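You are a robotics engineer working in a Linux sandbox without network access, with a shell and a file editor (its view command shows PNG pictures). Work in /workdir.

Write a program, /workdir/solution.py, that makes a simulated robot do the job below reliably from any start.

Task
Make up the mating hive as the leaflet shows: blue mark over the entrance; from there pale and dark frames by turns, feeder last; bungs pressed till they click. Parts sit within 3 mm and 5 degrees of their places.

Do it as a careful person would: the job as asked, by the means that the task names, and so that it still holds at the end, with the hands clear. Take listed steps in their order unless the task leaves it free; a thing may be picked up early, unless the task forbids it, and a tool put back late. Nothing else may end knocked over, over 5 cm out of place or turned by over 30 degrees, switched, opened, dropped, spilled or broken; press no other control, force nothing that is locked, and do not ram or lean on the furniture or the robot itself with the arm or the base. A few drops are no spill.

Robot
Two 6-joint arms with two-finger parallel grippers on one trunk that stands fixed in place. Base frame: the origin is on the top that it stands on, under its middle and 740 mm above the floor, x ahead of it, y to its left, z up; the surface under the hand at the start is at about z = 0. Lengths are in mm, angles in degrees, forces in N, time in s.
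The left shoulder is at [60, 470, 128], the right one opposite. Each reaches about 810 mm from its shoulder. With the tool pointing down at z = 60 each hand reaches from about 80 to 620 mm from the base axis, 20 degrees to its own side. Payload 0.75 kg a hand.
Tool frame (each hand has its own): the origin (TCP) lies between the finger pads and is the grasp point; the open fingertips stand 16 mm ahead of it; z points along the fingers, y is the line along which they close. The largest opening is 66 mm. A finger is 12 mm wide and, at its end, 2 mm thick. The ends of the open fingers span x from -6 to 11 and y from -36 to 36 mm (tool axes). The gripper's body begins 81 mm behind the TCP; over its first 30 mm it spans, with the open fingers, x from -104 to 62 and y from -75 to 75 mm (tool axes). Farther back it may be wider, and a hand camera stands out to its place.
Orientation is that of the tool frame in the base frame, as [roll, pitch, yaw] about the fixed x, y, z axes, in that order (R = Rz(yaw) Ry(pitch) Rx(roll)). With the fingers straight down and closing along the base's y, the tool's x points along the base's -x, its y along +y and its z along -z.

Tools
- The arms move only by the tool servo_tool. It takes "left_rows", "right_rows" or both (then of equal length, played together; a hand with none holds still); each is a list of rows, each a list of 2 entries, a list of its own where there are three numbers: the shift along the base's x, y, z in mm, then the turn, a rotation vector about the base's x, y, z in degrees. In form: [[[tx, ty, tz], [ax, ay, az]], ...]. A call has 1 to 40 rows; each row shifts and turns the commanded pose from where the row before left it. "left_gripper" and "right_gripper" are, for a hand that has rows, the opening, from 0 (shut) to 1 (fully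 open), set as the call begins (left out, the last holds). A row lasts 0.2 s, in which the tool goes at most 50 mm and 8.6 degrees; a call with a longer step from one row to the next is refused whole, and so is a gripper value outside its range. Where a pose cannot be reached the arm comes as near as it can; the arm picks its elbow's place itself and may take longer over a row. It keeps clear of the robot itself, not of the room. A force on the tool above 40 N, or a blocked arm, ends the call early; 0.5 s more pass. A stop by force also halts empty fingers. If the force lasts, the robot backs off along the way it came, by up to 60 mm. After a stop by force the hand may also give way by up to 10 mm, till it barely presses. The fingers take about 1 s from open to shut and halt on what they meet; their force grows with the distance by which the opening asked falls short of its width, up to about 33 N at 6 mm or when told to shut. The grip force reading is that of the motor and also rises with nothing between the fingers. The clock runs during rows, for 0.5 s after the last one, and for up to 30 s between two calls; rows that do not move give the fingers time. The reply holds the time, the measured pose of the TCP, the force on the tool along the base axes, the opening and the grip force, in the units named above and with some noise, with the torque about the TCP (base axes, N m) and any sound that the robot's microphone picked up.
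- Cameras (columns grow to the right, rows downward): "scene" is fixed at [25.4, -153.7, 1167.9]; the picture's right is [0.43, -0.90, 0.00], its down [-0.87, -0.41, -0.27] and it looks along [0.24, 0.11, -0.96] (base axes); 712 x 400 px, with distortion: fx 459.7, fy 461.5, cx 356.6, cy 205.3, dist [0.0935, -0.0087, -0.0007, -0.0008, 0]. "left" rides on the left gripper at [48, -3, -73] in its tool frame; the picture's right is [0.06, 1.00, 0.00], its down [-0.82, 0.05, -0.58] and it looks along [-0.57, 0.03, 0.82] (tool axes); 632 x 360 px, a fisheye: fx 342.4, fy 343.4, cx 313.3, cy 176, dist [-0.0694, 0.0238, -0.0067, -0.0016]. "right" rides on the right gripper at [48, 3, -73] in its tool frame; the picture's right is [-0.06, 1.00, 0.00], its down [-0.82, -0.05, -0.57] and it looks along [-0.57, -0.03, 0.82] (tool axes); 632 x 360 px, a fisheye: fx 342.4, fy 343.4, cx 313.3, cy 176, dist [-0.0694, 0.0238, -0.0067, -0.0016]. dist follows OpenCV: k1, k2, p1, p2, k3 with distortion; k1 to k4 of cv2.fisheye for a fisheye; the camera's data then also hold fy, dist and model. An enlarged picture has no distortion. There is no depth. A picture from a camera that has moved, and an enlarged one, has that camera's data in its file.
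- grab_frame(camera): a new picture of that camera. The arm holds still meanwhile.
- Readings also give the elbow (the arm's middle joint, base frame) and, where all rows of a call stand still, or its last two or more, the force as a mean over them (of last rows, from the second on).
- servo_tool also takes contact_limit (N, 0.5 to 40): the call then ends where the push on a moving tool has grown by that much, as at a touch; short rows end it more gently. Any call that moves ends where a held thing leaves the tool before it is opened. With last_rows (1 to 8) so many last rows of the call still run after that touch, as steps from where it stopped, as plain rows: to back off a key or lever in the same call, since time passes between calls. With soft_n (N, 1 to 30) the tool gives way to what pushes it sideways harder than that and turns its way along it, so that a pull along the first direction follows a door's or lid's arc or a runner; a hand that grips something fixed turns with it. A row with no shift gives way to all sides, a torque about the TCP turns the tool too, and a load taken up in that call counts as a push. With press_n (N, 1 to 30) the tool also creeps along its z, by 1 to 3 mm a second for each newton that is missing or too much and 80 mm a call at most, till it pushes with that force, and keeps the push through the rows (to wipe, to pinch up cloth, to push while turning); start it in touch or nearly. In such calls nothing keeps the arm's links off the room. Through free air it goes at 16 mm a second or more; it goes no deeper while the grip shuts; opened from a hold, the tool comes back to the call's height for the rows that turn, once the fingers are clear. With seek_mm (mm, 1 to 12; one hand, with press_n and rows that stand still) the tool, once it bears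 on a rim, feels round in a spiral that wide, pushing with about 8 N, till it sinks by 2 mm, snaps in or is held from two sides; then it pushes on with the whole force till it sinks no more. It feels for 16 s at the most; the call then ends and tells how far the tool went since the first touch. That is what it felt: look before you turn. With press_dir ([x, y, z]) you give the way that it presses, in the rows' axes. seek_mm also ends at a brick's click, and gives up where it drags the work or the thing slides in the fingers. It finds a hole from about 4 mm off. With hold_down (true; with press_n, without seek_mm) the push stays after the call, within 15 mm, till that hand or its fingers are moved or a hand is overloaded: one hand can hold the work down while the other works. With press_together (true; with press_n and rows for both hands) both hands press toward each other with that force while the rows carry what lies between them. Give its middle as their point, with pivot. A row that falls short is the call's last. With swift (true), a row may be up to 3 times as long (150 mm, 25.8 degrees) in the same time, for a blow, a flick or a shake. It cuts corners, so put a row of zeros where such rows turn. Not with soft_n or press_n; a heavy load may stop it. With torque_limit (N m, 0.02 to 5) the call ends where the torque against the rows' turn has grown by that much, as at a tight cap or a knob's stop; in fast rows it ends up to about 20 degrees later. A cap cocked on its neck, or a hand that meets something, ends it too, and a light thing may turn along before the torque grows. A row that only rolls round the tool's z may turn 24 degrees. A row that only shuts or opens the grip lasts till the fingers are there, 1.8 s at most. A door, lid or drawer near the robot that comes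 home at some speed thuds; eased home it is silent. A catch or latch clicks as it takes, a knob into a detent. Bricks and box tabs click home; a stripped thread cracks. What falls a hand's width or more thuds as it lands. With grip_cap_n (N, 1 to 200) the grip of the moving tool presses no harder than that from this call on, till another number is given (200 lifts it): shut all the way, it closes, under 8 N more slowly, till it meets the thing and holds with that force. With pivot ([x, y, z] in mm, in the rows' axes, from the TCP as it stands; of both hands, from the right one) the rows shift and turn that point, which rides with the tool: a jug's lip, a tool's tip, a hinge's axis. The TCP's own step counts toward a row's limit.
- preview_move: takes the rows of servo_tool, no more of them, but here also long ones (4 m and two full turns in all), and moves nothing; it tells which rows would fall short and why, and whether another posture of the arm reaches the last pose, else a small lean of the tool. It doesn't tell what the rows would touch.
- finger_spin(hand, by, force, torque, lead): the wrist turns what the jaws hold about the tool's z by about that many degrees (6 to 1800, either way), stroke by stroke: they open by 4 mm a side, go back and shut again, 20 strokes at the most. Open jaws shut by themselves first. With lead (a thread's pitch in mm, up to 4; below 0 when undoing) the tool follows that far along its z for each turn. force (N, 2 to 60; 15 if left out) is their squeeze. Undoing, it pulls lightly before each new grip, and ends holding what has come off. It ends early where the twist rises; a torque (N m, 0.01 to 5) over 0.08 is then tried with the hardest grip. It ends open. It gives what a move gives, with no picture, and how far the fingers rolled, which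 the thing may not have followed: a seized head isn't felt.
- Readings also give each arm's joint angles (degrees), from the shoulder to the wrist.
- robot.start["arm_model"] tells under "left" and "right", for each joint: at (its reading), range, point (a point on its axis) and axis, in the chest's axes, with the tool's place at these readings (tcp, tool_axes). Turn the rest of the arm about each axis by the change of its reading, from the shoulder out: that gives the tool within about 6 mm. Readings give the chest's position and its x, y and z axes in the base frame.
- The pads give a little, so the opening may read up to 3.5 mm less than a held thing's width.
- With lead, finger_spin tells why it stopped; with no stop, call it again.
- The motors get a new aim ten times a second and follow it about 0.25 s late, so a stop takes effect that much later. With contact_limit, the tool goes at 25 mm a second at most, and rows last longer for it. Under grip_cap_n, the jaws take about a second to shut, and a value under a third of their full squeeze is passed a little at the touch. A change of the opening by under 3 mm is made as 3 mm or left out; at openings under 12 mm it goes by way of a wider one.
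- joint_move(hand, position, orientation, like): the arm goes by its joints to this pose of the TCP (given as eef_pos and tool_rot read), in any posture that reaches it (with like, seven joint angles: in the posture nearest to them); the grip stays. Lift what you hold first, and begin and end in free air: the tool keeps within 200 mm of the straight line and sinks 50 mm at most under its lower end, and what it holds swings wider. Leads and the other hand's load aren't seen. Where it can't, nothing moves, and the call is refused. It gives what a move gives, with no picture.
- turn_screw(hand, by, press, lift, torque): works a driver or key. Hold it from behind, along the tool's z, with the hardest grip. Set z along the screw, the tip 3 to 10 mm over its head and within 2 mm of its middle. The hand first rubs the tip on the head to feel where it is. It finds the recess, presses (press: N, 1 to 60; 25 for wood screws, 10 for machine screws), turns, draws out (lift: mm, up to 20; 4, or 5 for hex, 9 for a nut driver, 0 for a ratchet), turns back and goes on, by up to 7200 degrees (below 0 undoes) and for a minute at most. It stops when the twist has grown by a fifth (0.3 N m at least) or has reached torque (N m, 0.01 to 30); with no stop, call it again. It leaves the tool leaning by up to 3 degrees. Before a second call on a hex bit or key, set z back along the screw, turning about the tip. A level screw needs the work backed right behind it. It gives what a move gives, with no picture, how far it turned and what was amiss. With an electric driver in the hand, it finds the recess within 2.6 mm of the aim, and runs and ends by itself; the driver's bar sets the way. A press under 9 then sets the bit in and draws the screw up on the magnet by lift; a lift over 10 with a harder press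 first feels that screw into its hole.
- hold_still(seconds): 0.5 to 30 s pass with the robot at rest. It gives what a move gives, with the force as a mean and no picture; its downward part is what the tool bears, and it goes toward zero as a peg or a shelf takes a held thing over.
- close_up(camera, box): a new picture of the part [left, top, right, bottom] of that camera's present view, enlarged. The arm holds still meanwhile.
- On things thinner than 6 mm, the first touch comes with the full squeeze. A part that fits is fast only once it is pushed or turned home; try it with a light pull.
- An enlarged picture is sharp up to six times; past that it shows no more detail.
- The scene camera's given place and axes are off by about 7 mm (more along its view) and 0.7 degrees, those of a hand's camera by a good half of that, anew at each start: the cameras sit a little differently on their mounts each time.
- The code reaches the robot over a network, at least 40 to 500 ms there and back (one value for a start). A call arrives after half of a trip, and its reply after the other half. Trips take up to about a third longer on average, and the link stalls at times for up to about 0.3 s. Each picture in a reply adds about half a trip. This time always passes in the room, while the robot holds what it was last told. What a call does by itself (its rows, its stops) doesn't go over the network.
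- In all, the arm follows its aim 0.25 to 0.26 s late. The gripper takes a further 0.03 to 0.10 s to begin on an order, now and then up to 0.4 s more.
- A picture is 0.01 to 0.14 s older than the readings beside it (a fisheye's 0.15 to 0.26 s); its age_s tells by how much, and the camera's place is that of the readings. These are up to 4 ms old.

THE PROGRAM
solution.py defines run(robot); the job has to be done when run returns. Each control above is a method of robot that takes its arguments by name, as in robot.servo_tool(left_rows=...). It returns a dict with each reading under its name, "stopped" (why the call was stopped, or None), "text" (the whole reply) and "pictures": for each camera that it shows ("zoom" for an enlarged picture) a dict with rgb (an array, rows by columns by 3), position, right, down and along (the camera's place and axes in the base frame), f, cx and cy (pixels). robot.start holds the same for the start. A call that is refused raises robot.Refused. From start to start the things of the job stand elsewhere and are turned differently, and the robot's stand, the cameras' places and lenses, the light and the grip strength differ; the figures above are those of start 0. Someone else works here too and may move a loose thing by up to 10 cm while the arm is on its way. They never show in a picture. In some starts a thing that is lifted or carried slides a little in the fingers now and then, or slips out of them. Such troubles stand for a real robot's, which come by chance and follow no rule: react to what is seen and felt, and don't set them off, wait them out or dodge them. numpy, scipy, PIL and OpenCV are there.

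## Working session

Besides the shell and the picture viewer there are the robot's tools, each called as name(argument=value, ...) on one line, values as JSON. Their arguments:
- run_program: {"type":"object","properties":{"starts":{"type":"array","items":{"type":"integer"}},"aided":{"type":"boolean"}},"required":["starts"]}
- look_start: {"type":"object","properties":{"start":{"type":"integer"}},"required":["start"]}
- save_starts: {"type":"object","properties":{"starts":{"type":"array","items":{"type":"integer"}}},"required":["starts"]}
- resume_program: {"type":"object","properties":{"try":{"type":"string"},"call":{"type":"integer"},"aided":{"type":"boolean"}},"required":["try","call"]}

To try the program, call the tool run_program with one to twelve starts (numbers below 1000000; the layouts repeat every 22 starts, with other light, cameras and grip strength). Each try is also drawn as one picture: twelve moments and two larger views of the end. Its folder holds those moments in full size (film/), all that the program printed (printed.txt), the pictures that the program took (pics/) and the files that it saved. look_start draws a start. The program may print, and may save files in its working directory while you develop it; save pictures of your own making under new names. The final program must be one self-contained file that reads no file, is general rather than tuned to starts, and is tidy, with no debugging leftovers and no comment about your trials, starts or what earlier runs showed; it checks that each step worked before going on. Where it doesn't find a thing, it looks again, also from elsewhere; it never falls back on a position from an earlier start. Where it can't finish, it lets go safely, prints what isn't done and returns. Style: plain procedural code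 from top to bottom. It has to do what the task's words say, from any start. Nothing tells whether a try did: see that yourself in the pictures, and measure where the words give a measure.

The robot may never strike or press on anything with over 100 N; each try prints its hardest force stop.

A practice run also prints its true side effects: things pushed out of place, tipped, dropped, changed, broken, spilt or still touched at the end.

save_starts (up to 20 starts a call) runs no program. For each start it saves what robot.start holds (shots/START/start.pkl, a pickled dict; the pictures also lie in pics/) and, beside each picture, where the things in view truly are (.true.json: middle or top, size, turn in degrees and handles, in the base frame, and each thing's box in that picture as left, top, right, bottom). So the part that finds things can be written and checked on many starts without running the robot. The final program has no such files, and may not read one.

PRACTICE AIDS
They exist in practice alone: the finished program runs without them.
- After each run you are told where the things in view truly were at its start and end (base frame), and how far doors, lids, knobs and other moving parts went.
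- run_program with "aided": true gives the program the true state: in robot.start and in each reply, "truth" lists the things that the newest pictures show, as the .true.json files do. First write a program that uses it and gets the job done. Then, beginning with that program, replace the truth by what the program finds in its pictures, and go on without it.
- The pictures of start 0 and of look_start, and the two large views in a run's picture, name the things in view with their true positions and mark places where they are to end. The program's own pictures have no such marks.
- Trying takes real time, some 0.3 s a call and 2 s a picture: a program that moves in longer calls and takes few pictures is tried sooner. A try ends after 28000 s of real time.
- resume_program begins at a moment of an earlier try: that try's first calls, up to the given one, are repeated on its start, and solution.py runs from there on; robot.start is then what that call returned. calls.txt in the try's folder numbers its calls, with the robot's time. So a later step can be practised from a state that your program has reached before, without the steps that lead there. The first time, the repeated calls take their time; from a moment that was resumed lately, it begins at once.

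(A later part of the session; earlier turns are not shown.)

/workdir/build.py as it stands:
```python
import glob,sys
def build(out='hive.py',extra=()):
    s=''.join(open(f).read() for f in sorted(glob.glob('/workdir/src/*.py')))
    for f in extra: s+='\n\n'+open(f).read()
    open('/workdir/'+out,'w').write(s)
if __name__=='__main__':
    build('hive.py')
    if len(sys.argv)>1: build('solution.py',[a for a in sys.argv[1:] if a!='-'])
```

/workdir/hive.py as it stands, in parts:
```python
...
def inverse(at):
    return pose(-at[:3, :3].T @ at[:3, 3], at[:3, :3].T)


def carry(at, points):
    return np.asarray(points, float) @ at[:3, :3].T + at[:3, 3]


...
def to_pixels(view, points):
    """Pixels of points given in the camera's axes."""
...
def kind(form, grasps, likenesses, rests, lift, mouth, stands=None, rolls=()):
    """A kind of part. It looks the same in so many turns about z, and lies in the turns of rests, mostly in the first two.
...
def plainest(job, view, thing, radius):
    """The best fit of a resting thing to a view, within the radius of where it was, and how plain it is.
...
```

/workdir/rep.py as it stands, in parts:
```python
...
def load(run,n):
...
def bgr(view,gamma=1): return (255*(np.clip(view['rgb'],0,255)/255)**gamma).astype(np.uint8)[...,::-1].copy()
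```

```bash
cd /workdir; cat src/i_tumble.py; cat src/f_motion.py; cat src/a_poses.py
```

```text
# ---------------------------------------------------------------------------
# Finding a part that has fallen, and may stand or lean any way up.
# ---------------------------------------------------------------------------

def strange_edges(job, view, thing):
    """A copy of a view with only those longer edges that are near the thing's colour and belong to no known thing."""
    camera, layers, strokes = camera_of(job, view), edge_layers(view), [np.zeros((0, 2, 2))]
    coloured = cv2.blur(np.max([tint(view, thing.colour, shade) for shade in (1, 2, 3)], 0), (3, 3)) > 0.4
    for name, other in job.things.items():
        points, ways = outline(view, camera, other.form, other.at, known(job, but=[name]))
        strokes.append(to_pixels(view, carry(inverse(camera) @ other.at, np.stack([points - 3 * ways, points + 3 * ways], 1))))
    strokes = np.concatenate(strokes)
    across, down = (strokes[:, 1] - strokes[:, 0]).T
    for k, layer in enumerate(layers):
        kept, alike = cv2.dilate(np.uint8(coloured), np.ones((9, 9), np.uint8)), np.abs((np.arctan2(down, across) / np.pi * 8 - k) % 8 - 4) < 1.5
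        cv2.polylines(kept, list(np.rint(strokes[alike]).astype(np.int32)), False, 0, 5)
        _, pieces, sizes, _ = cv2.connectedComponentsWithStats(np.uint8(layer))
        layer &= (kept > 0) & (np.hypot(sizes[:, 2], sizes[:, 3]) > 12)[pieces]
    return dict(view, distances=edge_distances(layers), nearness={})


def evidence_for(job, views, thing, spot, random):
    """What poses of a thing about a spot are judged by: the strange edges, which cells of the room are filled and
    which each view shows, and some of the thing's edge points (from its middle) with the sides from which they show."""
    form, middle = thing.form, thing.kind.middle
    picks, sides = random.permutation(len(form["points"]))[:160], unit(random.normal(size=(300, 3)))
    grid = spot + np.moveaxis(np.mgrid[-245:246:7, -245:246:7, -14:260:7], 0, -1)
    sheets, solids = grid.reshape(len(grid), -1, 3), known(job) + [(TABLE, np.eye(4))]
    return SimpleNamespace(
        views=[strange_edges(job, view, thing) for view in views], spot=spot, grid=grid, sides=sides,
        filled=np.ravel([np.max([depth_in(solid["planes"], carry(inverse(at), sheet)) for solid, at in solids], 0) > 2 for sheet in sheets]),
        shown=[np.ravel([in_sight(view, view["camera"], sheet, known(job))[1] for sheet in sheets]) for view in views],
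        points=form["points"][picks] - middle, ways=form["ways"][picks],
        facing=np.array([~hidden(middle + 400 * side, form["points"][picks], [(form, np.eye(4))]) for side in sides]))


def merits_of(evidence, poses, width, count):
    """How well, in each pose of its middle, that many of the thing's edge points meet the evidence to within that many pixels."""
    points, ways, merits = evidence.points[:count], evidence.ways[:count], []
    for batch in np.array_split(poses, len(poses) // 2500 + 1):
        turns, middles = batch[:, :3, :3], batch[:, None, :3, 3]
        places = np.r_[np.zeros((1, 3)), points] @ turns.transpose(0, 2, 1) + middles - evidence.grid[0, 0, 0]
        cells = np.ravel_multi_index(np.rint(places / 7).astype(int).transpose(2, 0, 1), evidence.grid.shape[:3], mode="clip")
        filled = evidence.filled[cells]
        merit = -0.1 * filled[:, 0] - 0.5 * filled.mean(1) - ((middles - evidence.spot)[:, 0, :2] ** 2).sum(1) / 1e6
        for view, shown in zip(evidence.views, evidence.shown):
            side = (((view["camera"][:3, 3] - middles) @ turns)[:, 0] @ evidence.sides.T).argmax(1)
            reward = rewards(view, inverse(view["camera"]) @ batch, points, ways, nearness(view, width))
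            merit += (reward * evidence.facing[side, :count] * shown[cells[:, 1:]]).mean(1) / len(evidence.views)
        merits.append(merit)
    return np.concatenate(merits)


def fallen_poses(job, views, thing):
    """The likeliest poses of a thing below where it was last. Of many random ones the best are kept, and are
    bettered by ever smaller nudges and by swings about their own edges."""
    random, spot = np.random.default_rng(len(thing.false_places) + len(views)), carry(thing.at, thing.kind.middle) * (1, 1, 0)
    evidence, count = evidence_for(job, views, thing, spot, random), 60000
    poses = many_nudged(pose(spot), np.c_[random.normal(0, 60, (count, 2)), random.uniform(5, 170, count), Rotation.random(count, random).as_rotvec()])
    poses = poses[np.argsort(-merits_of(evidence, poses, 10, 48))]
    poses[500:, :3, 3] = random.normal(poses[np.arange(500, count) % 500, :3, 3], 15)
    merits = merits_of(evidence, poses, 10, 48)
    for scale in (1, 1, 0.8, 0.6, 0.5, 0.5, 0.4, 0.4, 0.3, 0.2, 0.1):
        moves = list(many_nudged(np.eye(4), random.normal(size=(30, 6)) * spread(12, 15) * scale * np.linspace(0, 1.3, 30)[:, None]))
        for hinge in random.integers(len(evidence.points), size=20):
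            swing = np.outer(random.normal(0, (20, 1)), evidence.ways[hinge]).ravel()
            moves.append(nudged(pose(evidence.points[hinge]), swing) @ pose(-evidence.points[hinge]))
        trials = poses[np.argsort(-merits)[:int(100 + 1000 * scale ** 2)], None] @ np.array(moves)
        merits = merits_of(evidence, trials.reshape(-1, 4, 4), 10 if scale == 1 else 6 if scale > 0.3 else 3, int(50 / scale)).reshape(len(trials), -1)
        poses, merits = trials[np.arange(len(trials)), merits.argmax(1)], merits.max(1)
    chosen = []
    for at in poses[np.argsort(-merits)]:
        if len(chosen) < 20 and all(sum(gap(at, turned_like(thing.kind, other, at))) > 15 for other in chosen):
            chosen.append(at)
    return [at @ pose(-thing.kind.middle) for at in chosen]


def locate_fallen(job, views, thing):
    """Enters a fallen thing among the known ones, if it fits all these views well in some pose."""
    part, shots = thing.kind, [(view, number) for number, view in enumerate(views)]
    items = {number: item(camera_of(job, view)) for view, number in shots}
    items.update({name: item(other.at, None, other.form, False) for name, other in job.things.items()})

    def judged(guess):
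        items[thing.name] = result = item(guess, doubt_of(guess, 4, 5, pose(carry(guess, part.middle))), thing.form)
        fit(shots, items, (8, 5, 3, 2))
        middle = carry(result["at"], [part.middle])
        trust = 0.85 ** sum(np.linalg.norm(middle - place) < 20 for place in thing.false_places)
        trust *= all(depth_in(form["planes"], carry(inverse(at), middle)) < 1 for form, at in known(job))
        return dict(result, score=trust * result["score"], worth=(trust * result["score"] - 0.25) * result["count"])

    guesses = fallen_poses(job, views, thing) + free_slots(job, thing, rack_slots(job) + hive_slots(job))
    best = max(map(judged, guesses), key=lambda result: result["worth"])
    best = max(map(judged, other_ways_up(part, best["at"])), key=lambda result: result["worth"])
    if best["score"] > 0.4 and best["count"] > 0.7 * len(thing.form["points"]):
        enter(job, views, thing, best["at"], fallen=True)


# ---------------------------------------------------------------------------
# Searching.
# ---------------------------------------------------------------------------

def missing(job, things):
    return [thing for thing in things if thing.name not in job.things or (thing.form is BODY and not job.mark_seen)]


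def search_view(job, view, things, least):
    """Looks for things in a view. The big ones come first, and of those the plainest, lest one be taken for another."""
    frames = [thing for thing in job.parts.values() if thing.hangs]
    if all(frame.at is None for frame in frames):
        read_rack(job, view)
    waiting = [thing for thing in missing(job, things) if not thing.hangs or thing.at is not None or least < 0.3]
    big = [thing for thing in waiting if np.ptp(thing.form["corners"], axis=0).max() > 150]
    ranks = {thing.name: -plainest(job, view, thing, np.inf)["plain"] for thing in big if len(big) > 1}
    for thing in sorted(waiting, key=lambda thing: ranks.get(thing.name, 1)):
        locate(job, view, thing, np.inf, least)


def lookouts(job):
    """New views of the work area, from the hands all round and from the scene camera."""
    for arm in job.arms.values():
        for heading in (0, 25, 50, 75):
            travel(job, arm, np.array([heading, -20.0, 75, 0, 110, 0]))
            yield hand_view(job, arm)
        travel(job, arm, REST_JOINTS)
    yield scene_view(job)


def seek_nearby(job, overview, thing, least):
    """Looks for a thing from all sides of where it last was."""
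    views = [overview]
    for arm in job.arms.values():
        for view in views_of(job, arm, [carry(thing.at, thing.kind.middle) * (1, 1, 0.4)], 3):
            camera_of(job, view)
            views.append(view)
        travel(job, arm, PARKED_JOINTS)
    if thing.name not in job.things:
        locate_fallen(job, views, thing)
    for view in views:
        search_view(job, view, [thing], least)


def seek(job, things):
    """Looks from ever other places until all these things are found."""
    for least in (0.3, 0.27, 0.2):
        if not missing(job, things):
            return
        for arm in job.arms.values():
            travel(job, arm, PARKED_JOINTS)
        overview = scene_view(job)
        for thing in missing(job, things):
            if thing.at is not None:
                seek_nearby(job, overview, thing, least)
        search_view(job, overview, things, least)
        for view in lookouts(job) if missing(job, things) else ():
            search_view(job, view, things, least)
            if not missing(job, things):
                return
        for thing in missing(job, things):
            thing.false_places.clear()
    if missing(job, things):
        raise Mishap("can't find the " + ", ".join(thing.name for thing in missing(job, things)))


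# ---------------------------------------------------------------------------
# Moving. Friction stops each joint short of its order, so the order leads the joint
# by an amount that is learnt for each of its two directions.
# ---------------------------------------------------------------------------

FULL_OPENING = 66.0
FRICTION_LEADS = ((-0.17, -2.1, -0.75, -0.2, -0.35, -0.2), (0.17, -0.1, 0.15, 0.2, 0.2, 0.2))
STIFFNESS = np.array([170, 225, 370, 67, 110, 30]) * 1000 * DEG ** 2


class Mishap(Exception):
    """A step did not go as planned; the parts have to be looked at again."""


def read_tool(reply, hand):
    return pose(reply[hand + "_eef_pos"], Rotation.from_euler("xyz", reply[hand + "_tool_rot"], degrees=True).as_matrix())


def take_readings(job, reply):
    """Notes both arms' joints, refined by the finer reading of the tool's pose, the openings, and any click."""
    job.clicks += any(sound in str(reply.get("heard")) for sound in ("snap", "click"))
    for hand, arm in job.arms.items():
        joints = np.delete(np.array(reply[hand + "_joint angles"], float), 2)
        tool, grain = chain(hand, joints)[-1], spread(0.1, 0.1)
        slopes = jacobian(hand, joints, tool[:3, 3]) / grain[:, None]
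        arm.joints = joints + np.linalg.solve(slopes.T @ slopes + 100 * np.eye(6), slopes.T @ (twist_to(read_tool(reply, hand), tool) / grain))
        arm.width = reply[hand + "_gripper_width"]
    return reply


def new_arm(hand):
    return SimpleNamespace(hand=hand, joints=None, order=None, lead=np.array(FRICTION_LEADS),
                           width=FULL_OPENING, errors=np.zeros(18), covariance=np.diag(ERROR_DOUBT ** 2), sightings=[],
                           given_mount=None, mount=None, lens=None, held=None, grip=None, held_width=None)


def sync_order(job, arm):
    """Gives the arm a known order where it stands, which rows alone can't do."""
    order = arm.joints + np.mean(FRICTION_LEADS, 0)
    at = chain(arm.hand, order)[-1]
    angles = Rotation.from_matrix(at[:3, :3]).as_euler("xyz", degrees=True)
    take_readings(job, job.robot.joint_move(hand=arm.hand, position=list(at[:3, 3]), orientation=list(angles), like=list(np.insert(order, 2, 0))))
    arm.order, arm.lead = order, np.array(FRICTION_LEADS)


def send(job, arm, orders, **options):
    """Plays joint orders as rows of servo_tool, and returns the last reply."""
    tools = [chain(arm.hand, order)[-1] for order in [arm.order, *orders]]
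    rows = []
    for twist in map(twist_to, tools[1:], tools):
        parts = int(max(np.linalg.norm(twist[:3]) / 48, np.linalg.norm(twist[3:]) / DEG / 8.3)) + 1
        rows += [[list(twist[:3] / parts), list(twist[3:] / DEG / parts)]] * parts
    for first in range(0, len(rows), 40):
        reply = take_readings(job, job.robot.servo_tool(**{arm.hand + "_rows": rows[first:first + 40]}, **options))
        if reply["stopped"]:
            arm.order = arm.joints
            raise Mishap(f"the {arm.hand} arm was stopped")
    arm.order = orders[-1]
    return reply


def set_opening(job, arm, width):
    return send(job, arm, [arm.order], **{arm.hand + "_gripper": width / FULL_OPENING})


def drive(job, arm, path, pace=30.0, free=True, **options):
    """Follows a path of joints from rest to rest, at up to pace mm a row. In free air it also learns the leads."""
    path = np.array(path)
    tools = [chain(arm.hand, joints)[-1] for joints in path]
    lengths = np.cumsum([0] + [max(np.multiply(gap(a, b), (1, 5))) + 1e-6 for a, b in zip(tools, tools[1:])])
    share = np.linspace(0, 1, int(1.6 * lengths[-1] / pace) + 3)
    steps = np.stack([np.interp(lengths[-1] * (1 - np.cos(np.pi * share)) / 2, lengths, column) for column in path.T], 1)
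    moving, onward = np.ptp(path, axis=0) > 0.04, np.diff(steps, axis=0) > 0
    leads = np.where(moving, np.where(onward, arm.lead[1], arm.lead[0]), arm.order - path[0])
    reply = send(job, arm, steps + np.r_[leads[:1], leads], **options)
    for joint in np.flatnonzero(moving & free):
        side = int(onward[-1, joint])
        change = 0.8 * (arm.order[joint] - arm.joints[joint] - arm.lead[side, joint])
        arm.lead[side, joint] += change
        arm.lead[1 - side, joint] += change * 0.7 * (lengths[-1] > 20)
    return reply


def glide(job, arm, goal, pace=12.0, free=True):
    """Moves the hand along a straight line."""
    start = hand_at(arm)
    shares = np.linspace(0, 1, int(max(np.multiply(gap(goal, start), (1, 4))) / 10) + 2)
    path, spare = joints_to(arm, many_nudged(start, shares[:, None] * twist_to(goal, start)))
    if spare[1:].min() < -4 or np.abs(np.diff(path, axis=0)).max() > 30:
        raise Mishap(f"the {arm.hand} arm can't reach along its line")
    return drive(job, arm, path, pace, free)


def settle(job, arm, goal, point=FINGERTIP, within=(0.6, 0.6, 1.5), free=True):
    """Corrects the hand's pose until a point that rides with it is near enough to where it should be."""
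    for _ in range(8):
        at = hand_at(arm)
        miss = np.abs(carry(at, point) - carry(goal, point))
        if (miss < within).all() and gap(at, goal)[1] < 0.6:
            return
        x, y, z = glide(job, arm, goal, 8, free)[arm.hand + "_force"]
        if max(np.hypot(x, y), z) > 22:
            raise Mishap(f"the {arm.hand} hand is held up")


def bear_down(job, arm, forces, point=FINGERTIP, drag=(0, 0)):
    """Pushes straight down with each force in turn, to just past a click. Each joint is ordered as far on as it yields.

    The point of the hand that pushes is kept over one spot, which lies by drag beside the one where it begins."""
    start, clicks, since_click = carry(hand_at(arm), point), job.clicks, 0
    slopes = jacobian(arm.hand, arm.joints + arm.errors[6:12], carry(inverse(base_error(arm)), start))
    per_newton, per_mm, aside = -slopes[2] / STIFFNESS, np.linalg.pinv(slopes)[:, :2], np.zeros(2)
    ease = arm.joints + arm.lead.mean(0) + np.clip(20 * per_newton, -1, 1) * np.ptp(arm.lead, axis=0) / 2
    for force in forces:
        reply = send(job, arm, np.linspace(arm.order, ease + force * per_newton + per_mm @ aside, 3)[1:])
        since_click += job.clicks > clicks
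        if since_click > 1 or reply[arm.hand + "_force"][2] > 36.5:
            break
        aside = np.clip(aside + 0.7 * ((start - carry(hand_at(arm), point))[:2] + drag), -7, 7)


def relax(job, arm):
    send(job, arm, np.linspace(arm.order, arm.joints + arm.lead.mean(0), 3)[1:])
"""Makes up the mating hive: entrance block, body, feeder, frames, inner cover, bungs and roof.

Each part is found by fitting its shape to the edges in the pictures. One hand carries it while
the other watches, and it is looked at again in its place before the next step begins."""

from contextlib import suppress
from functools import cache
from itertools import product
from types import SimpleNamespace

import cv2
import numpy as np
from scipy.linalg import block_diag, eigvalsh
from scipy.optimize import linprog
from scipy.sparse.csgraph import dijkstra
from scipy.spatial import KDTree
from scipy.spatial.transform import Rotation

DEG = np.pi / 180


# ---------------------------------------------------------------------------
# Poses: 4 x 4 matrices in mm. A twist is a shift and a turn (radians) about a pose's own origin.
# ---------------------------------------------------------------------------

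def pose(place=(0, 0, 0), turn=None):
    out = np.eye(4)
    out[:3, 3] = place
    if turn is not None:
        out[:3, :3] = turn
    return out


def spin(axis, degrees):
    """The turn about a base axis by one angle, or by each of many."""
    i, j = {"x": (1, 2), "y": (2, 0), "z": (0, 1)}[axis]
    out = np.zeros(np.shape(degrees) + (3, 3))
    out[..., 3 - i - j, 3 - i - j] = 1
    out[..., i, i] = out[..., j, j] = np.cos(degrees * DEG)
    out[..., j, i] = np.sin(degrees * DEG)
    out[..., i, j] = -out[..., j, i]
    return out


def inverse(at):
    return pose(-at[:3, :3].T @ at[:3, 3], at[:3, :3].T)


def carry(at, points):
    return np.asarray(points, float) @ at[:3, :3].T + at[:3, 3]


def nudged(at, twist):
    return pose(at[:3, 3] + twist[:3], Rotation.from_rotvec(twist[3:]).as_matrix() @ at[:3, :3])


def many_nudged(at, twists):
    out = np.tile(np.eye(4), (len(twists), 1, 1))
    out[:, :3, :3] = Rotation.from_rotvec(twists[:, 3:]).as_matrix() @ at[:3, :3]
    out[:, :3, 3] = at[:3, 3] + twists[:, :3]
    return out


def shifted(at, by):
    return pose(at[:3, 3] + by, at[:3, :3])


def twist_to(goal, at):
    return np.r_[goal[:3, 3] - at[:3, 3], Rotation.from_matrix(goal[:3, :3] @ at[:3, :3].T).as_rotvec()]


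def gap(one, other):
    """How far two poses are apart, in mm and in degrees."""
    twist = twist_to(one, other)
    return np.linalg.norm(twist[:3]), np.linalg.norm(twist[3:]) / DEG


def yaw_of(at):
    return np.arctan2(at[1, 0], at[0, 0]) / DEG


def unit(vectors):
    return vectors / np.maximum(np.linalg.norm(vectors, axis=-1, keepdims=True), 1e-12)


def spread(shift, turn):
    """Standard deviations of a twist from mm and degrees, each one number or three."""
    return np.r_[np.broadcast_to(shift, 3), np.broadcast_to(turn, 3) * DEG]
```

```bash
cd /workdir; grep -n -i "bung" runs/043_start115/log.txt | cut -c1-220 | head -90; ls runs | tr '\n' ' '; for d in runs/04*; do echo $d $(ls $d/pics 2>/dev/null | wc -l) $(ls $d/st*.pkl 2>/dev/null| wc -l); done; nproc; free -g
```

```text
8:[  69 c18]   locate7 s yellow bung inf True plain 0.92 59/0.87 mid[266.9 435.4  10.6] up[0. 0. 1.] yaw-0 
9:[  70 c18]   locate8 s red bung inf True plain 0.55 48/0.50 mid[205.3 341.9  10.5] up[0.05 0.34 0.94] yaw-0 
135:[ 862 c427] CHECKPOINT yellow bung call 427
136:[ 863 c428] PLAN91 yellow bung left  w 24.0 tip [-2.  1. 12.] roll 0 lean 30>30@-30 camtop goal [371.4 -41.1 136.4]
138:[ 873 c432]   locate93 l yellow bung 130 True plain 1.24 46/0.80 mid[266.6 435.4  11.8] up[0. 0. 1.] yaw-0 d[-0.3  0.1  1.2] 
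140:[ 904 c444]   look94 l:290/0.73 d0.5/0.1 r:449/0.71 d0.3/0.0 | yellow bung 81/0.50 at[371.1 -41.8 151.8] d[ 0.2 -0.1  0.3][1.2 0.4 0. ]
143:[ 943 c458]   look95 l:393/0.73 d0.8/0.1 r:500/0.73 d0.3/0.0 | yellow bung 106/0.61 at[371.4 -40.6 138.4] d[ 0.4  0.4 -0.3][-0.9 -0.   0. ]
144:[ 944 c458] PLAN96 yellow bung right  w 24.0 tip [-0. -1. 12.] roll -0 lean 9>10@60 camunder goal [371.4 -41.1 136.4]
145:[ 954 c462]   look97 r:385/0.70 d0.8/0.1 l:928/0.64 d1.0/0.1 | yellow bung 117/0.63 at[371.4 -41.3 138.5] d[-0.1 -0.7  0.1][-0.1  0.8 -0. ]
148:[ 979 c476]   look98 r:290/0.73 d0.2/0.0 l:944/0.64 d0.1/0.0 | yellow bung 101/0.66 at[371.3 -41.4 135.8] d[-0.1 -0.1 -2.7][ 1.8  0.6 -0. ]
149:[ 979 c476] DONE yellow bung 2 [-0.1 -0.3 -0.6] [0.4 1.6 0.2]
150:[ 979 c476] CHECKPOINT red bung call 476
151:[ 981 c477] PLAN99 red bung left  w 32.0 tip [-1. -2. 12.] roll 8 lean 13>30@-30 camtop goal [473.4 -41.3 136.5]
153:[ 988 c480]   locate101 l red bung 130 True plain 0.52 43/0.27 mid[204.2 338.8  11.1] up[-0.  0.  1.] yaw-0 d[-0.9 -1.9 -2. ] 
154:[ 989 c481] PLAN102 red bung left  w 32.0 tip [-2.  1. 12.] roll 0 lean 30>30@-30 camtop goal [473.4 -41.3 136.5]
156:[ 993 c483]   locate104 l red bung 130 True plain 0.55 46/0.24 mid[205.2 338.9  11.7] up[-0. -0.  1.] yaw0 d[1.  0.1 0.6] 
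158:[1020 c496]   look105 l:234/0.62 d0.8/0.1 r:386/0.72 d0.2/0.1 | red bung 67/0.19 at[472.4 -40.4 137.7] d[-0.9 -0.3  0.9][0.9 2.  0.1]
159:[1021 c496]   look106 l:241/0.60 d0.0/0.0 r:391/0.72 d0.0/0.0 | red bung 78/0.18 at[468.7 -44.6 137.6] d[-5.1 -3.9  0.7][-13.5   7.8   0.9]
162:[1055 c515]   look107 l:362/0.68 d0.7/0.0 r:489/0.69 d0.5/0.1 | red bung 100/0.24 at[475.3 -41.2 136.2] d[ 1.4  0.3 -0.1][ 0.1 -1.7  0. ]
164:[1056 c515]   locate109 l red bung 130 True plain 0.71 87/0.54 mid[471.2 -41.  152.2] up[-1.   -0.   -0.06] yaw-177 d[-2.6  0.3  5. ] 
165:[1059 c515] PLAN110 red bung right  w 32.0 tip [ 4.  0. 18.] roll -0 lean 26>30@180 camunder REST [ 126.2 -200.1   15.3]
167:[1073 c519]   locate112 r red bung 130 True plain 0.77 56/0.79 mid[476.7 -40.7 151.9] up[-0.99  0.11  0.1 ] yaw-131 d[ 5.5  0.3 -0.3] 
168:[1073 c519] PLAN113 red bung right  w 32.0 tip [-3. -0. 13.] roll -3 lean 39>45@60 camtop goal [473.4 -41.3 136.5]
170:[1081 c522]   locate115 r red bung 130 True plain 1.13 49/0.81 mid[477.3 -40.8 151.7] up[ 0.99 -0.06  0.09] yaw36 d[ 0.6 -0.  -0.1] 
172:[1113 c533]   look116 r:179/0.77 d0.9/0.1 l:532/0.68 d1.3/0.2 | red bung 92/0.56 at[475.1 -45.2 151.6] d[ 0.7 -1.8  0.2][-0.3 -0.4  0.3]
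175:[1148 c549]   look117 r:289/0.77 d0.7/0.0 l:587/0.66 d0.8/0.0 | red bung 116/0.67 at[473.5 -41.3 137.1] d[-0.2 -0.5  0.2][ 0.2 -0.3 -0. ]
176:[1148 c549] PLAN118 red bung right  w 32.0 tip [-2. -0. 12.] roll -1 lean 21>20@60 camunder goal [473.4 -41.3 136.5]
177:[1156 c552]   look119 r:288/0.73 d0.3/0.0 l:588/0.68 d0.1/0.1 | red bung 116/0.67 at[473.4 -41.3 137.1] d[-0.1 -0.1 -0. ][-0.1  0.1 -0. ]
179:[1199 c571]   look120 r:238/0.79 d0.1/0.0 l:596/0.69 d0.3/0.0 | red bung 108/0.70 at[473.8 -40.5 137.2] d[0.4 0.9 0.2][-1.  0. -0.]
180:[1199 c571] PLAN121 red bung right  w 32.0 tip [-2. -0. 12.] roll -1 lean 20>20@60 camunder goal [473.4 -41.3 136.5]
181:[1203 c574]   look122 r:285/0.73 d0.2/0.0 l:589/0.69 d0.1/0.0 | red bung 116/0.68 at[473.9 -40.2 137.1] d[ 0.   0.2 -0.2][ 0.9 -0.1  0. ]
185:[1242 c595] PLAN123 red bung right  w 32.0 tip [-2.  0. 12.] roll -1 lean 20>20@60 camunder goal [473.4 -41.3 136.5]
186:[1246 c598]   look124 r:283/0.74 d0.0/0.0 l:591/0.68 d0.1/0.0 | red bung 116/0.67 at[474.  -40.7 137.1] d[ 0.1 -0.5  0. ][ 0.  0. -0.]
188:[1286 c616]   look125 r:235/0.79 d0.3/0.0 l:597/0.71 d0.7/0.1 | red bung 104/0.70 at[474.2 -40.6 137.2] d[0.2 0.1 0.1][-1.1  0.1 -0. ]
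189:[1286 c616] PLAN126 red bung right  w 32.0 tip [-2.  0. 12.] roll -1 lean 20>20@60 camunder goal [473.4 -41.3 136.5]
190:[1291 c619]   look127 r:293/0.73 d0.2/0.0 l:590/0.70 d0.0/0.0 | red bung 116/0.66 at[474.2 -40.3 137.1] d[ 0.1  0.3 -0.1][ 0.9 -0.3  0. ]
192:[1337 c641]   look128 r:237/0.79 d0.2/0.0 l:596/0.70 d0.2/0.1 | red bung 108/0.69 at[474.2 -40.8 137.2] d[-0.1 -0.5  0. ][-0.5  0.3 -0. ]
193:[1337 c641] PLAN129 red bung right  w 32.0 tip [-2.  0. 12.] roll -1 lean 20>20@60 camunder goal [473.4 -41.3 136.5]
194:[1342 c644]   look130 r:294/0.74 d0.3/0.0 l:588/0.70 d0.0/0.0 | red bung 116/0.67 at[474.2 -40.6 137.1] d[ 0.   0.2 -0.1][ 0.7 -0.2  0. ]
205:[1470 c695] FALLEN red bung [138, 139, 140, 141, 142, 143, 144] ([477.0, -45.0, 154.0], 'tilt', 179)
206:[1473 c695] PLAN145 red bung left  w 32.0 tip [ 1.  2. 13.] roll -0 lean 49>40@-120 camunder REST [462.1 288.4  24.3]
207:[1492 c697]   look146 l:519/0.72 d1.4/0.1 | red bung 114/0.59 at[478.3 -44.8 164.3] d[ 0.9  0.2 -0.3][-0.5  0.1  0. ]
209:[1535 c711]   look147 l:289/0.62 d0.8/0.1 r:0/0.00 d0.0/0.0 | red bung 109/0.48 at[464.5 289.7  38.4] d[2.1 3.6 0.4][ 1.1 -0.6 -0.2]
211:[1556 c726]   look148 l:356/0.70 d0.3/0.0 r:0/0.00 d0.0/0.0 | red bung 114/0.58 at[461.9 286.9  25.8] d[-0.5 -1.  -0. ][ 3.2 -1.9 -0.3]
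212:[1557 c726] PLAN149 red bung left  w 32.0 tip [ 3.  0. 13.] roll -0 lean 49>45@-60 camtop goal [473.4 -41.3 136.5]
214:[1569 c730]   locate151 l red bung 130 True plain 0.97 56/0.66 mid[456.6 278.6  24.8] up[-1.  -0.1 -0. ] yaw149 d[ 0.1  0.9 -0.3] 
217:[1601 c741]   look152 l:337/0.75 d0.9/0.0 r:397/0.66 d0.8/0.1 | red bung 101/0.56 at[474.7 -38.6 152.3] d[-0.1  2.1  1.3][ 3.1  1.9 -0.2]
220:[1653 c760]   look153 l:455/0.77 d0.5/0.1 r:444/0.73 d0.4/0.1 | red bung 115/0.67 at[473.4 -41.4 140. ] d[-0.9  0.1  0.2][-0.7  0.1 -0. ]
221:[1653 c760] PLAN154 red bung right  w 32.0 tip [ 1. -1. 12.] roll -1 lean 20>20@60 camunder goal [473.4 -41.3 136.5]
222:[1664 c764]   look155 r:292/0.73 d0.1/0.1 l:592/0.68 d0.5/0.0 | red bung 116/0.66 at[473.  -41.5 140.1] d[-0.4 -0.1  0.1][ 0.3  1.5 -0. ]
225:[1697 c780]   look156 r:226/0.76 d0.0/0.0 l:576/0.69 d0.2/0.0 | red bung 102/0.71 at[473.1 -41.4 136.3] d[ 0.1  0.  -3.9][ 1.   0.9 -0. ]
226:[1697 c780] DONE red bung 12 [-0.3 -0.2 -0.2] [ 0.6  1.5 -0.1]
002_start1 003_start0 004_start0 005_start0 006_start0 007_start0 008_start22 009_start0 010_start0 011_start0 012_start0 013_start0 014_start0 015_start0 016_start0 017_start0 018_start0 019_start0 020_start1 020_start10 020_start12 020_start18 020_start4 020_start5 021_start0 021_start4 022_start9 023_start1 024_start9 025_start12 026_start12 027_start25 028_start26 028_start27 029_start27 030_start28 031_start24 031_start40 032_start29 032_start32 032_start36 032_start62 033_start22 033_start30 033_start33 033_start35 033_start37 033_start38 033_start39 033_start41 034_start52 034_start55 034_start57 034_start59 035_start23 035_start31 035_start49 035_start60 036_start47 036_start54 036_start63 036_start79 037_start47 037_start54 037_start63 037_start79 038_start46 038_start53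 038_start61 038_start78 039_start53 040_start46 041_start61 042_start111 042_start122 042_start20 042_start21 043_start111 043_start115 043_start133 043_start20 runs/040_start46 158 81
runs/041_start61 60 26
runs/042_start111 316 0
runs/042_start122 258 0
runs/042_start20 392 0
runs/042_start21 258 0
runs/043_start111 278 146
runs/043_start115 334 162
runs/043_start133 264 132
runs/043_start20 246 126
2
               total        used        free      shared  buff/cache   available
Mem:               3           0           3           0           0           3
Swap:              0           0           0
```

```bash
cd /workdir; python3 build.py - ; python3 build.py; cat > t63.py <<'E'
from rep import *
import sys,time
tiles=[]
for run,n in (('043_start115',101),('043_start115',104),('043_start115',112),('043_start115',115)):
    job,views,thing,st=load(run,n); v=views[0]
    old=hive.fit_resting; log=[]
    def spy(job,view,thing,guess):
        r=old(job,view,thing,guess); log.append(r); print('   ',guess[:3,2].round(2),'->',r['at'][:3,2].round(2),carry(r['at'],thing.kind.middle).round(1),r['count'],round(r['score'],2)); return r
    hive.fit_resting=spy; print(run,n); b=plainest(job,v,thing,st['radius']); hive.fit_resting=old
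    print(' best',b['at'][:3,2].round(2),b['count'],round(b['score'],2),round(b['plain'],2))
    c=to_pixels(v,carry(inverse(v['camera'])@b['at'],thing.kind.middle)).astype(int)
    im=cv2.copyMakeBorder(bgr(v),70,70,70,70,0)[c[1]:c[1]+140,c[0]:c[0]+140]; tiles.append(cv2.resize(im,None,fx=2.5,fy=2.5,interpolation=cv2.INTER_CUBIC))
cv2.imwrite('v/b63.png',np.hstack(tiles))
E
timeout 100 python3 t63.py
```

```text
043_start115 101
    [-0.05 -0.34  0.94] -> [ 0. -0.  1.] [204.2 338.6  12. ] 43 0.26
    [0. 0. 1.] -> [ 0. -0.  1.] [204.2 338.8  11.1] 43 0.27
    [0.17 0.98 0.  ] -> [0.17 0.97 0.15] [210.5 343.7  13.2] 86 0.19
    [-0.  0. -1.] -> [-0.11 -0.26 -0.96] [206.6 341.2  13.1] 115 0.2
    [0. 1. 0.] -> [-0.14  0.9  -0.41] [207.2 337.9  13.8] 109 0.23
 best [ 0. -0.  1.] 43 0.27 0.52
043_start115 104
    [ 0. -0.  1.] -> [0. 0. 1.] [205.2 338.9  11.7] 46 0.24
    [0. 0. 1.] -> [0. 0. 1.] [205.2 338.9  11.6] 46 0.24
    [0.94 0.34 0.  ] -> [0.92 0.31 0.23] [205.9 337.8  15.1] 74 0.18
    [-0. -0. -1.] -> [-0.25 -0.05 -0.97] [204.6 339.4  15. ] 88 0.19
    [-0.  1. -0.] -> [-0.01  0.88 -0.47] [204.5 337.8  12. ] 107 0.2
 best [0. 0. 1.] 46 0.24 0.55
043_start115 112
    [ 1.    0.01 -0.06] -> [ 1.    0.01 -0.  ] [472.1 -40.8 152.4] 105 0.49
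    [-0.94  0.34  0.  ] -> [-0.97  0.25  0.  ] [471.9 -41.7 156.2] 65 0.29
    [0. 0. 1.] -> [-0.48 -0.03  0.88] [470.5 -40.4 153.5] 36 0.51
    [-1.   -0.01  0.  ] -> [-1.   -0.01  0.1 ] [476.7 -40.7 151.9] 56 0.79
    [-0.   0.1  1. ] -> [ 0. -0.  1.] [474.6 -41.5 149.5] 57 0.32
    [ 0.  -0.1 -1. ] -> [ 0. -0. -1.] [462.8 -41.  151.1] 91 0.29
 best [-1.   -0.01  0.1 ] 56 0.79 0.77
043_start115 115
    [-1.   -0.01  0.1 ] -> [-1.   -0.    0.09] [477.3 -40.8 151.7] 49 0.81
    [1. 0. 0.] -> [ 1.  0. -0.] [471.7 -40.8 153. ] 103 0.46
    [0. 0. 1.] -> [-0.62  0.04  0.78] [469.8 -40.5 152.5] 37 0.52
    [-0.09 -0.06 -0.99] -> [-0.  0. -1.] [468.9 -41.1 150.4] 91 0.27
    [0.09 0.06 0.99] -> [-0.64 -0.08  0.77] [472.8 -40.4 151.1] 37 0.5
 best [-1.   -0.    0.09] 49 0.81 1.13
```

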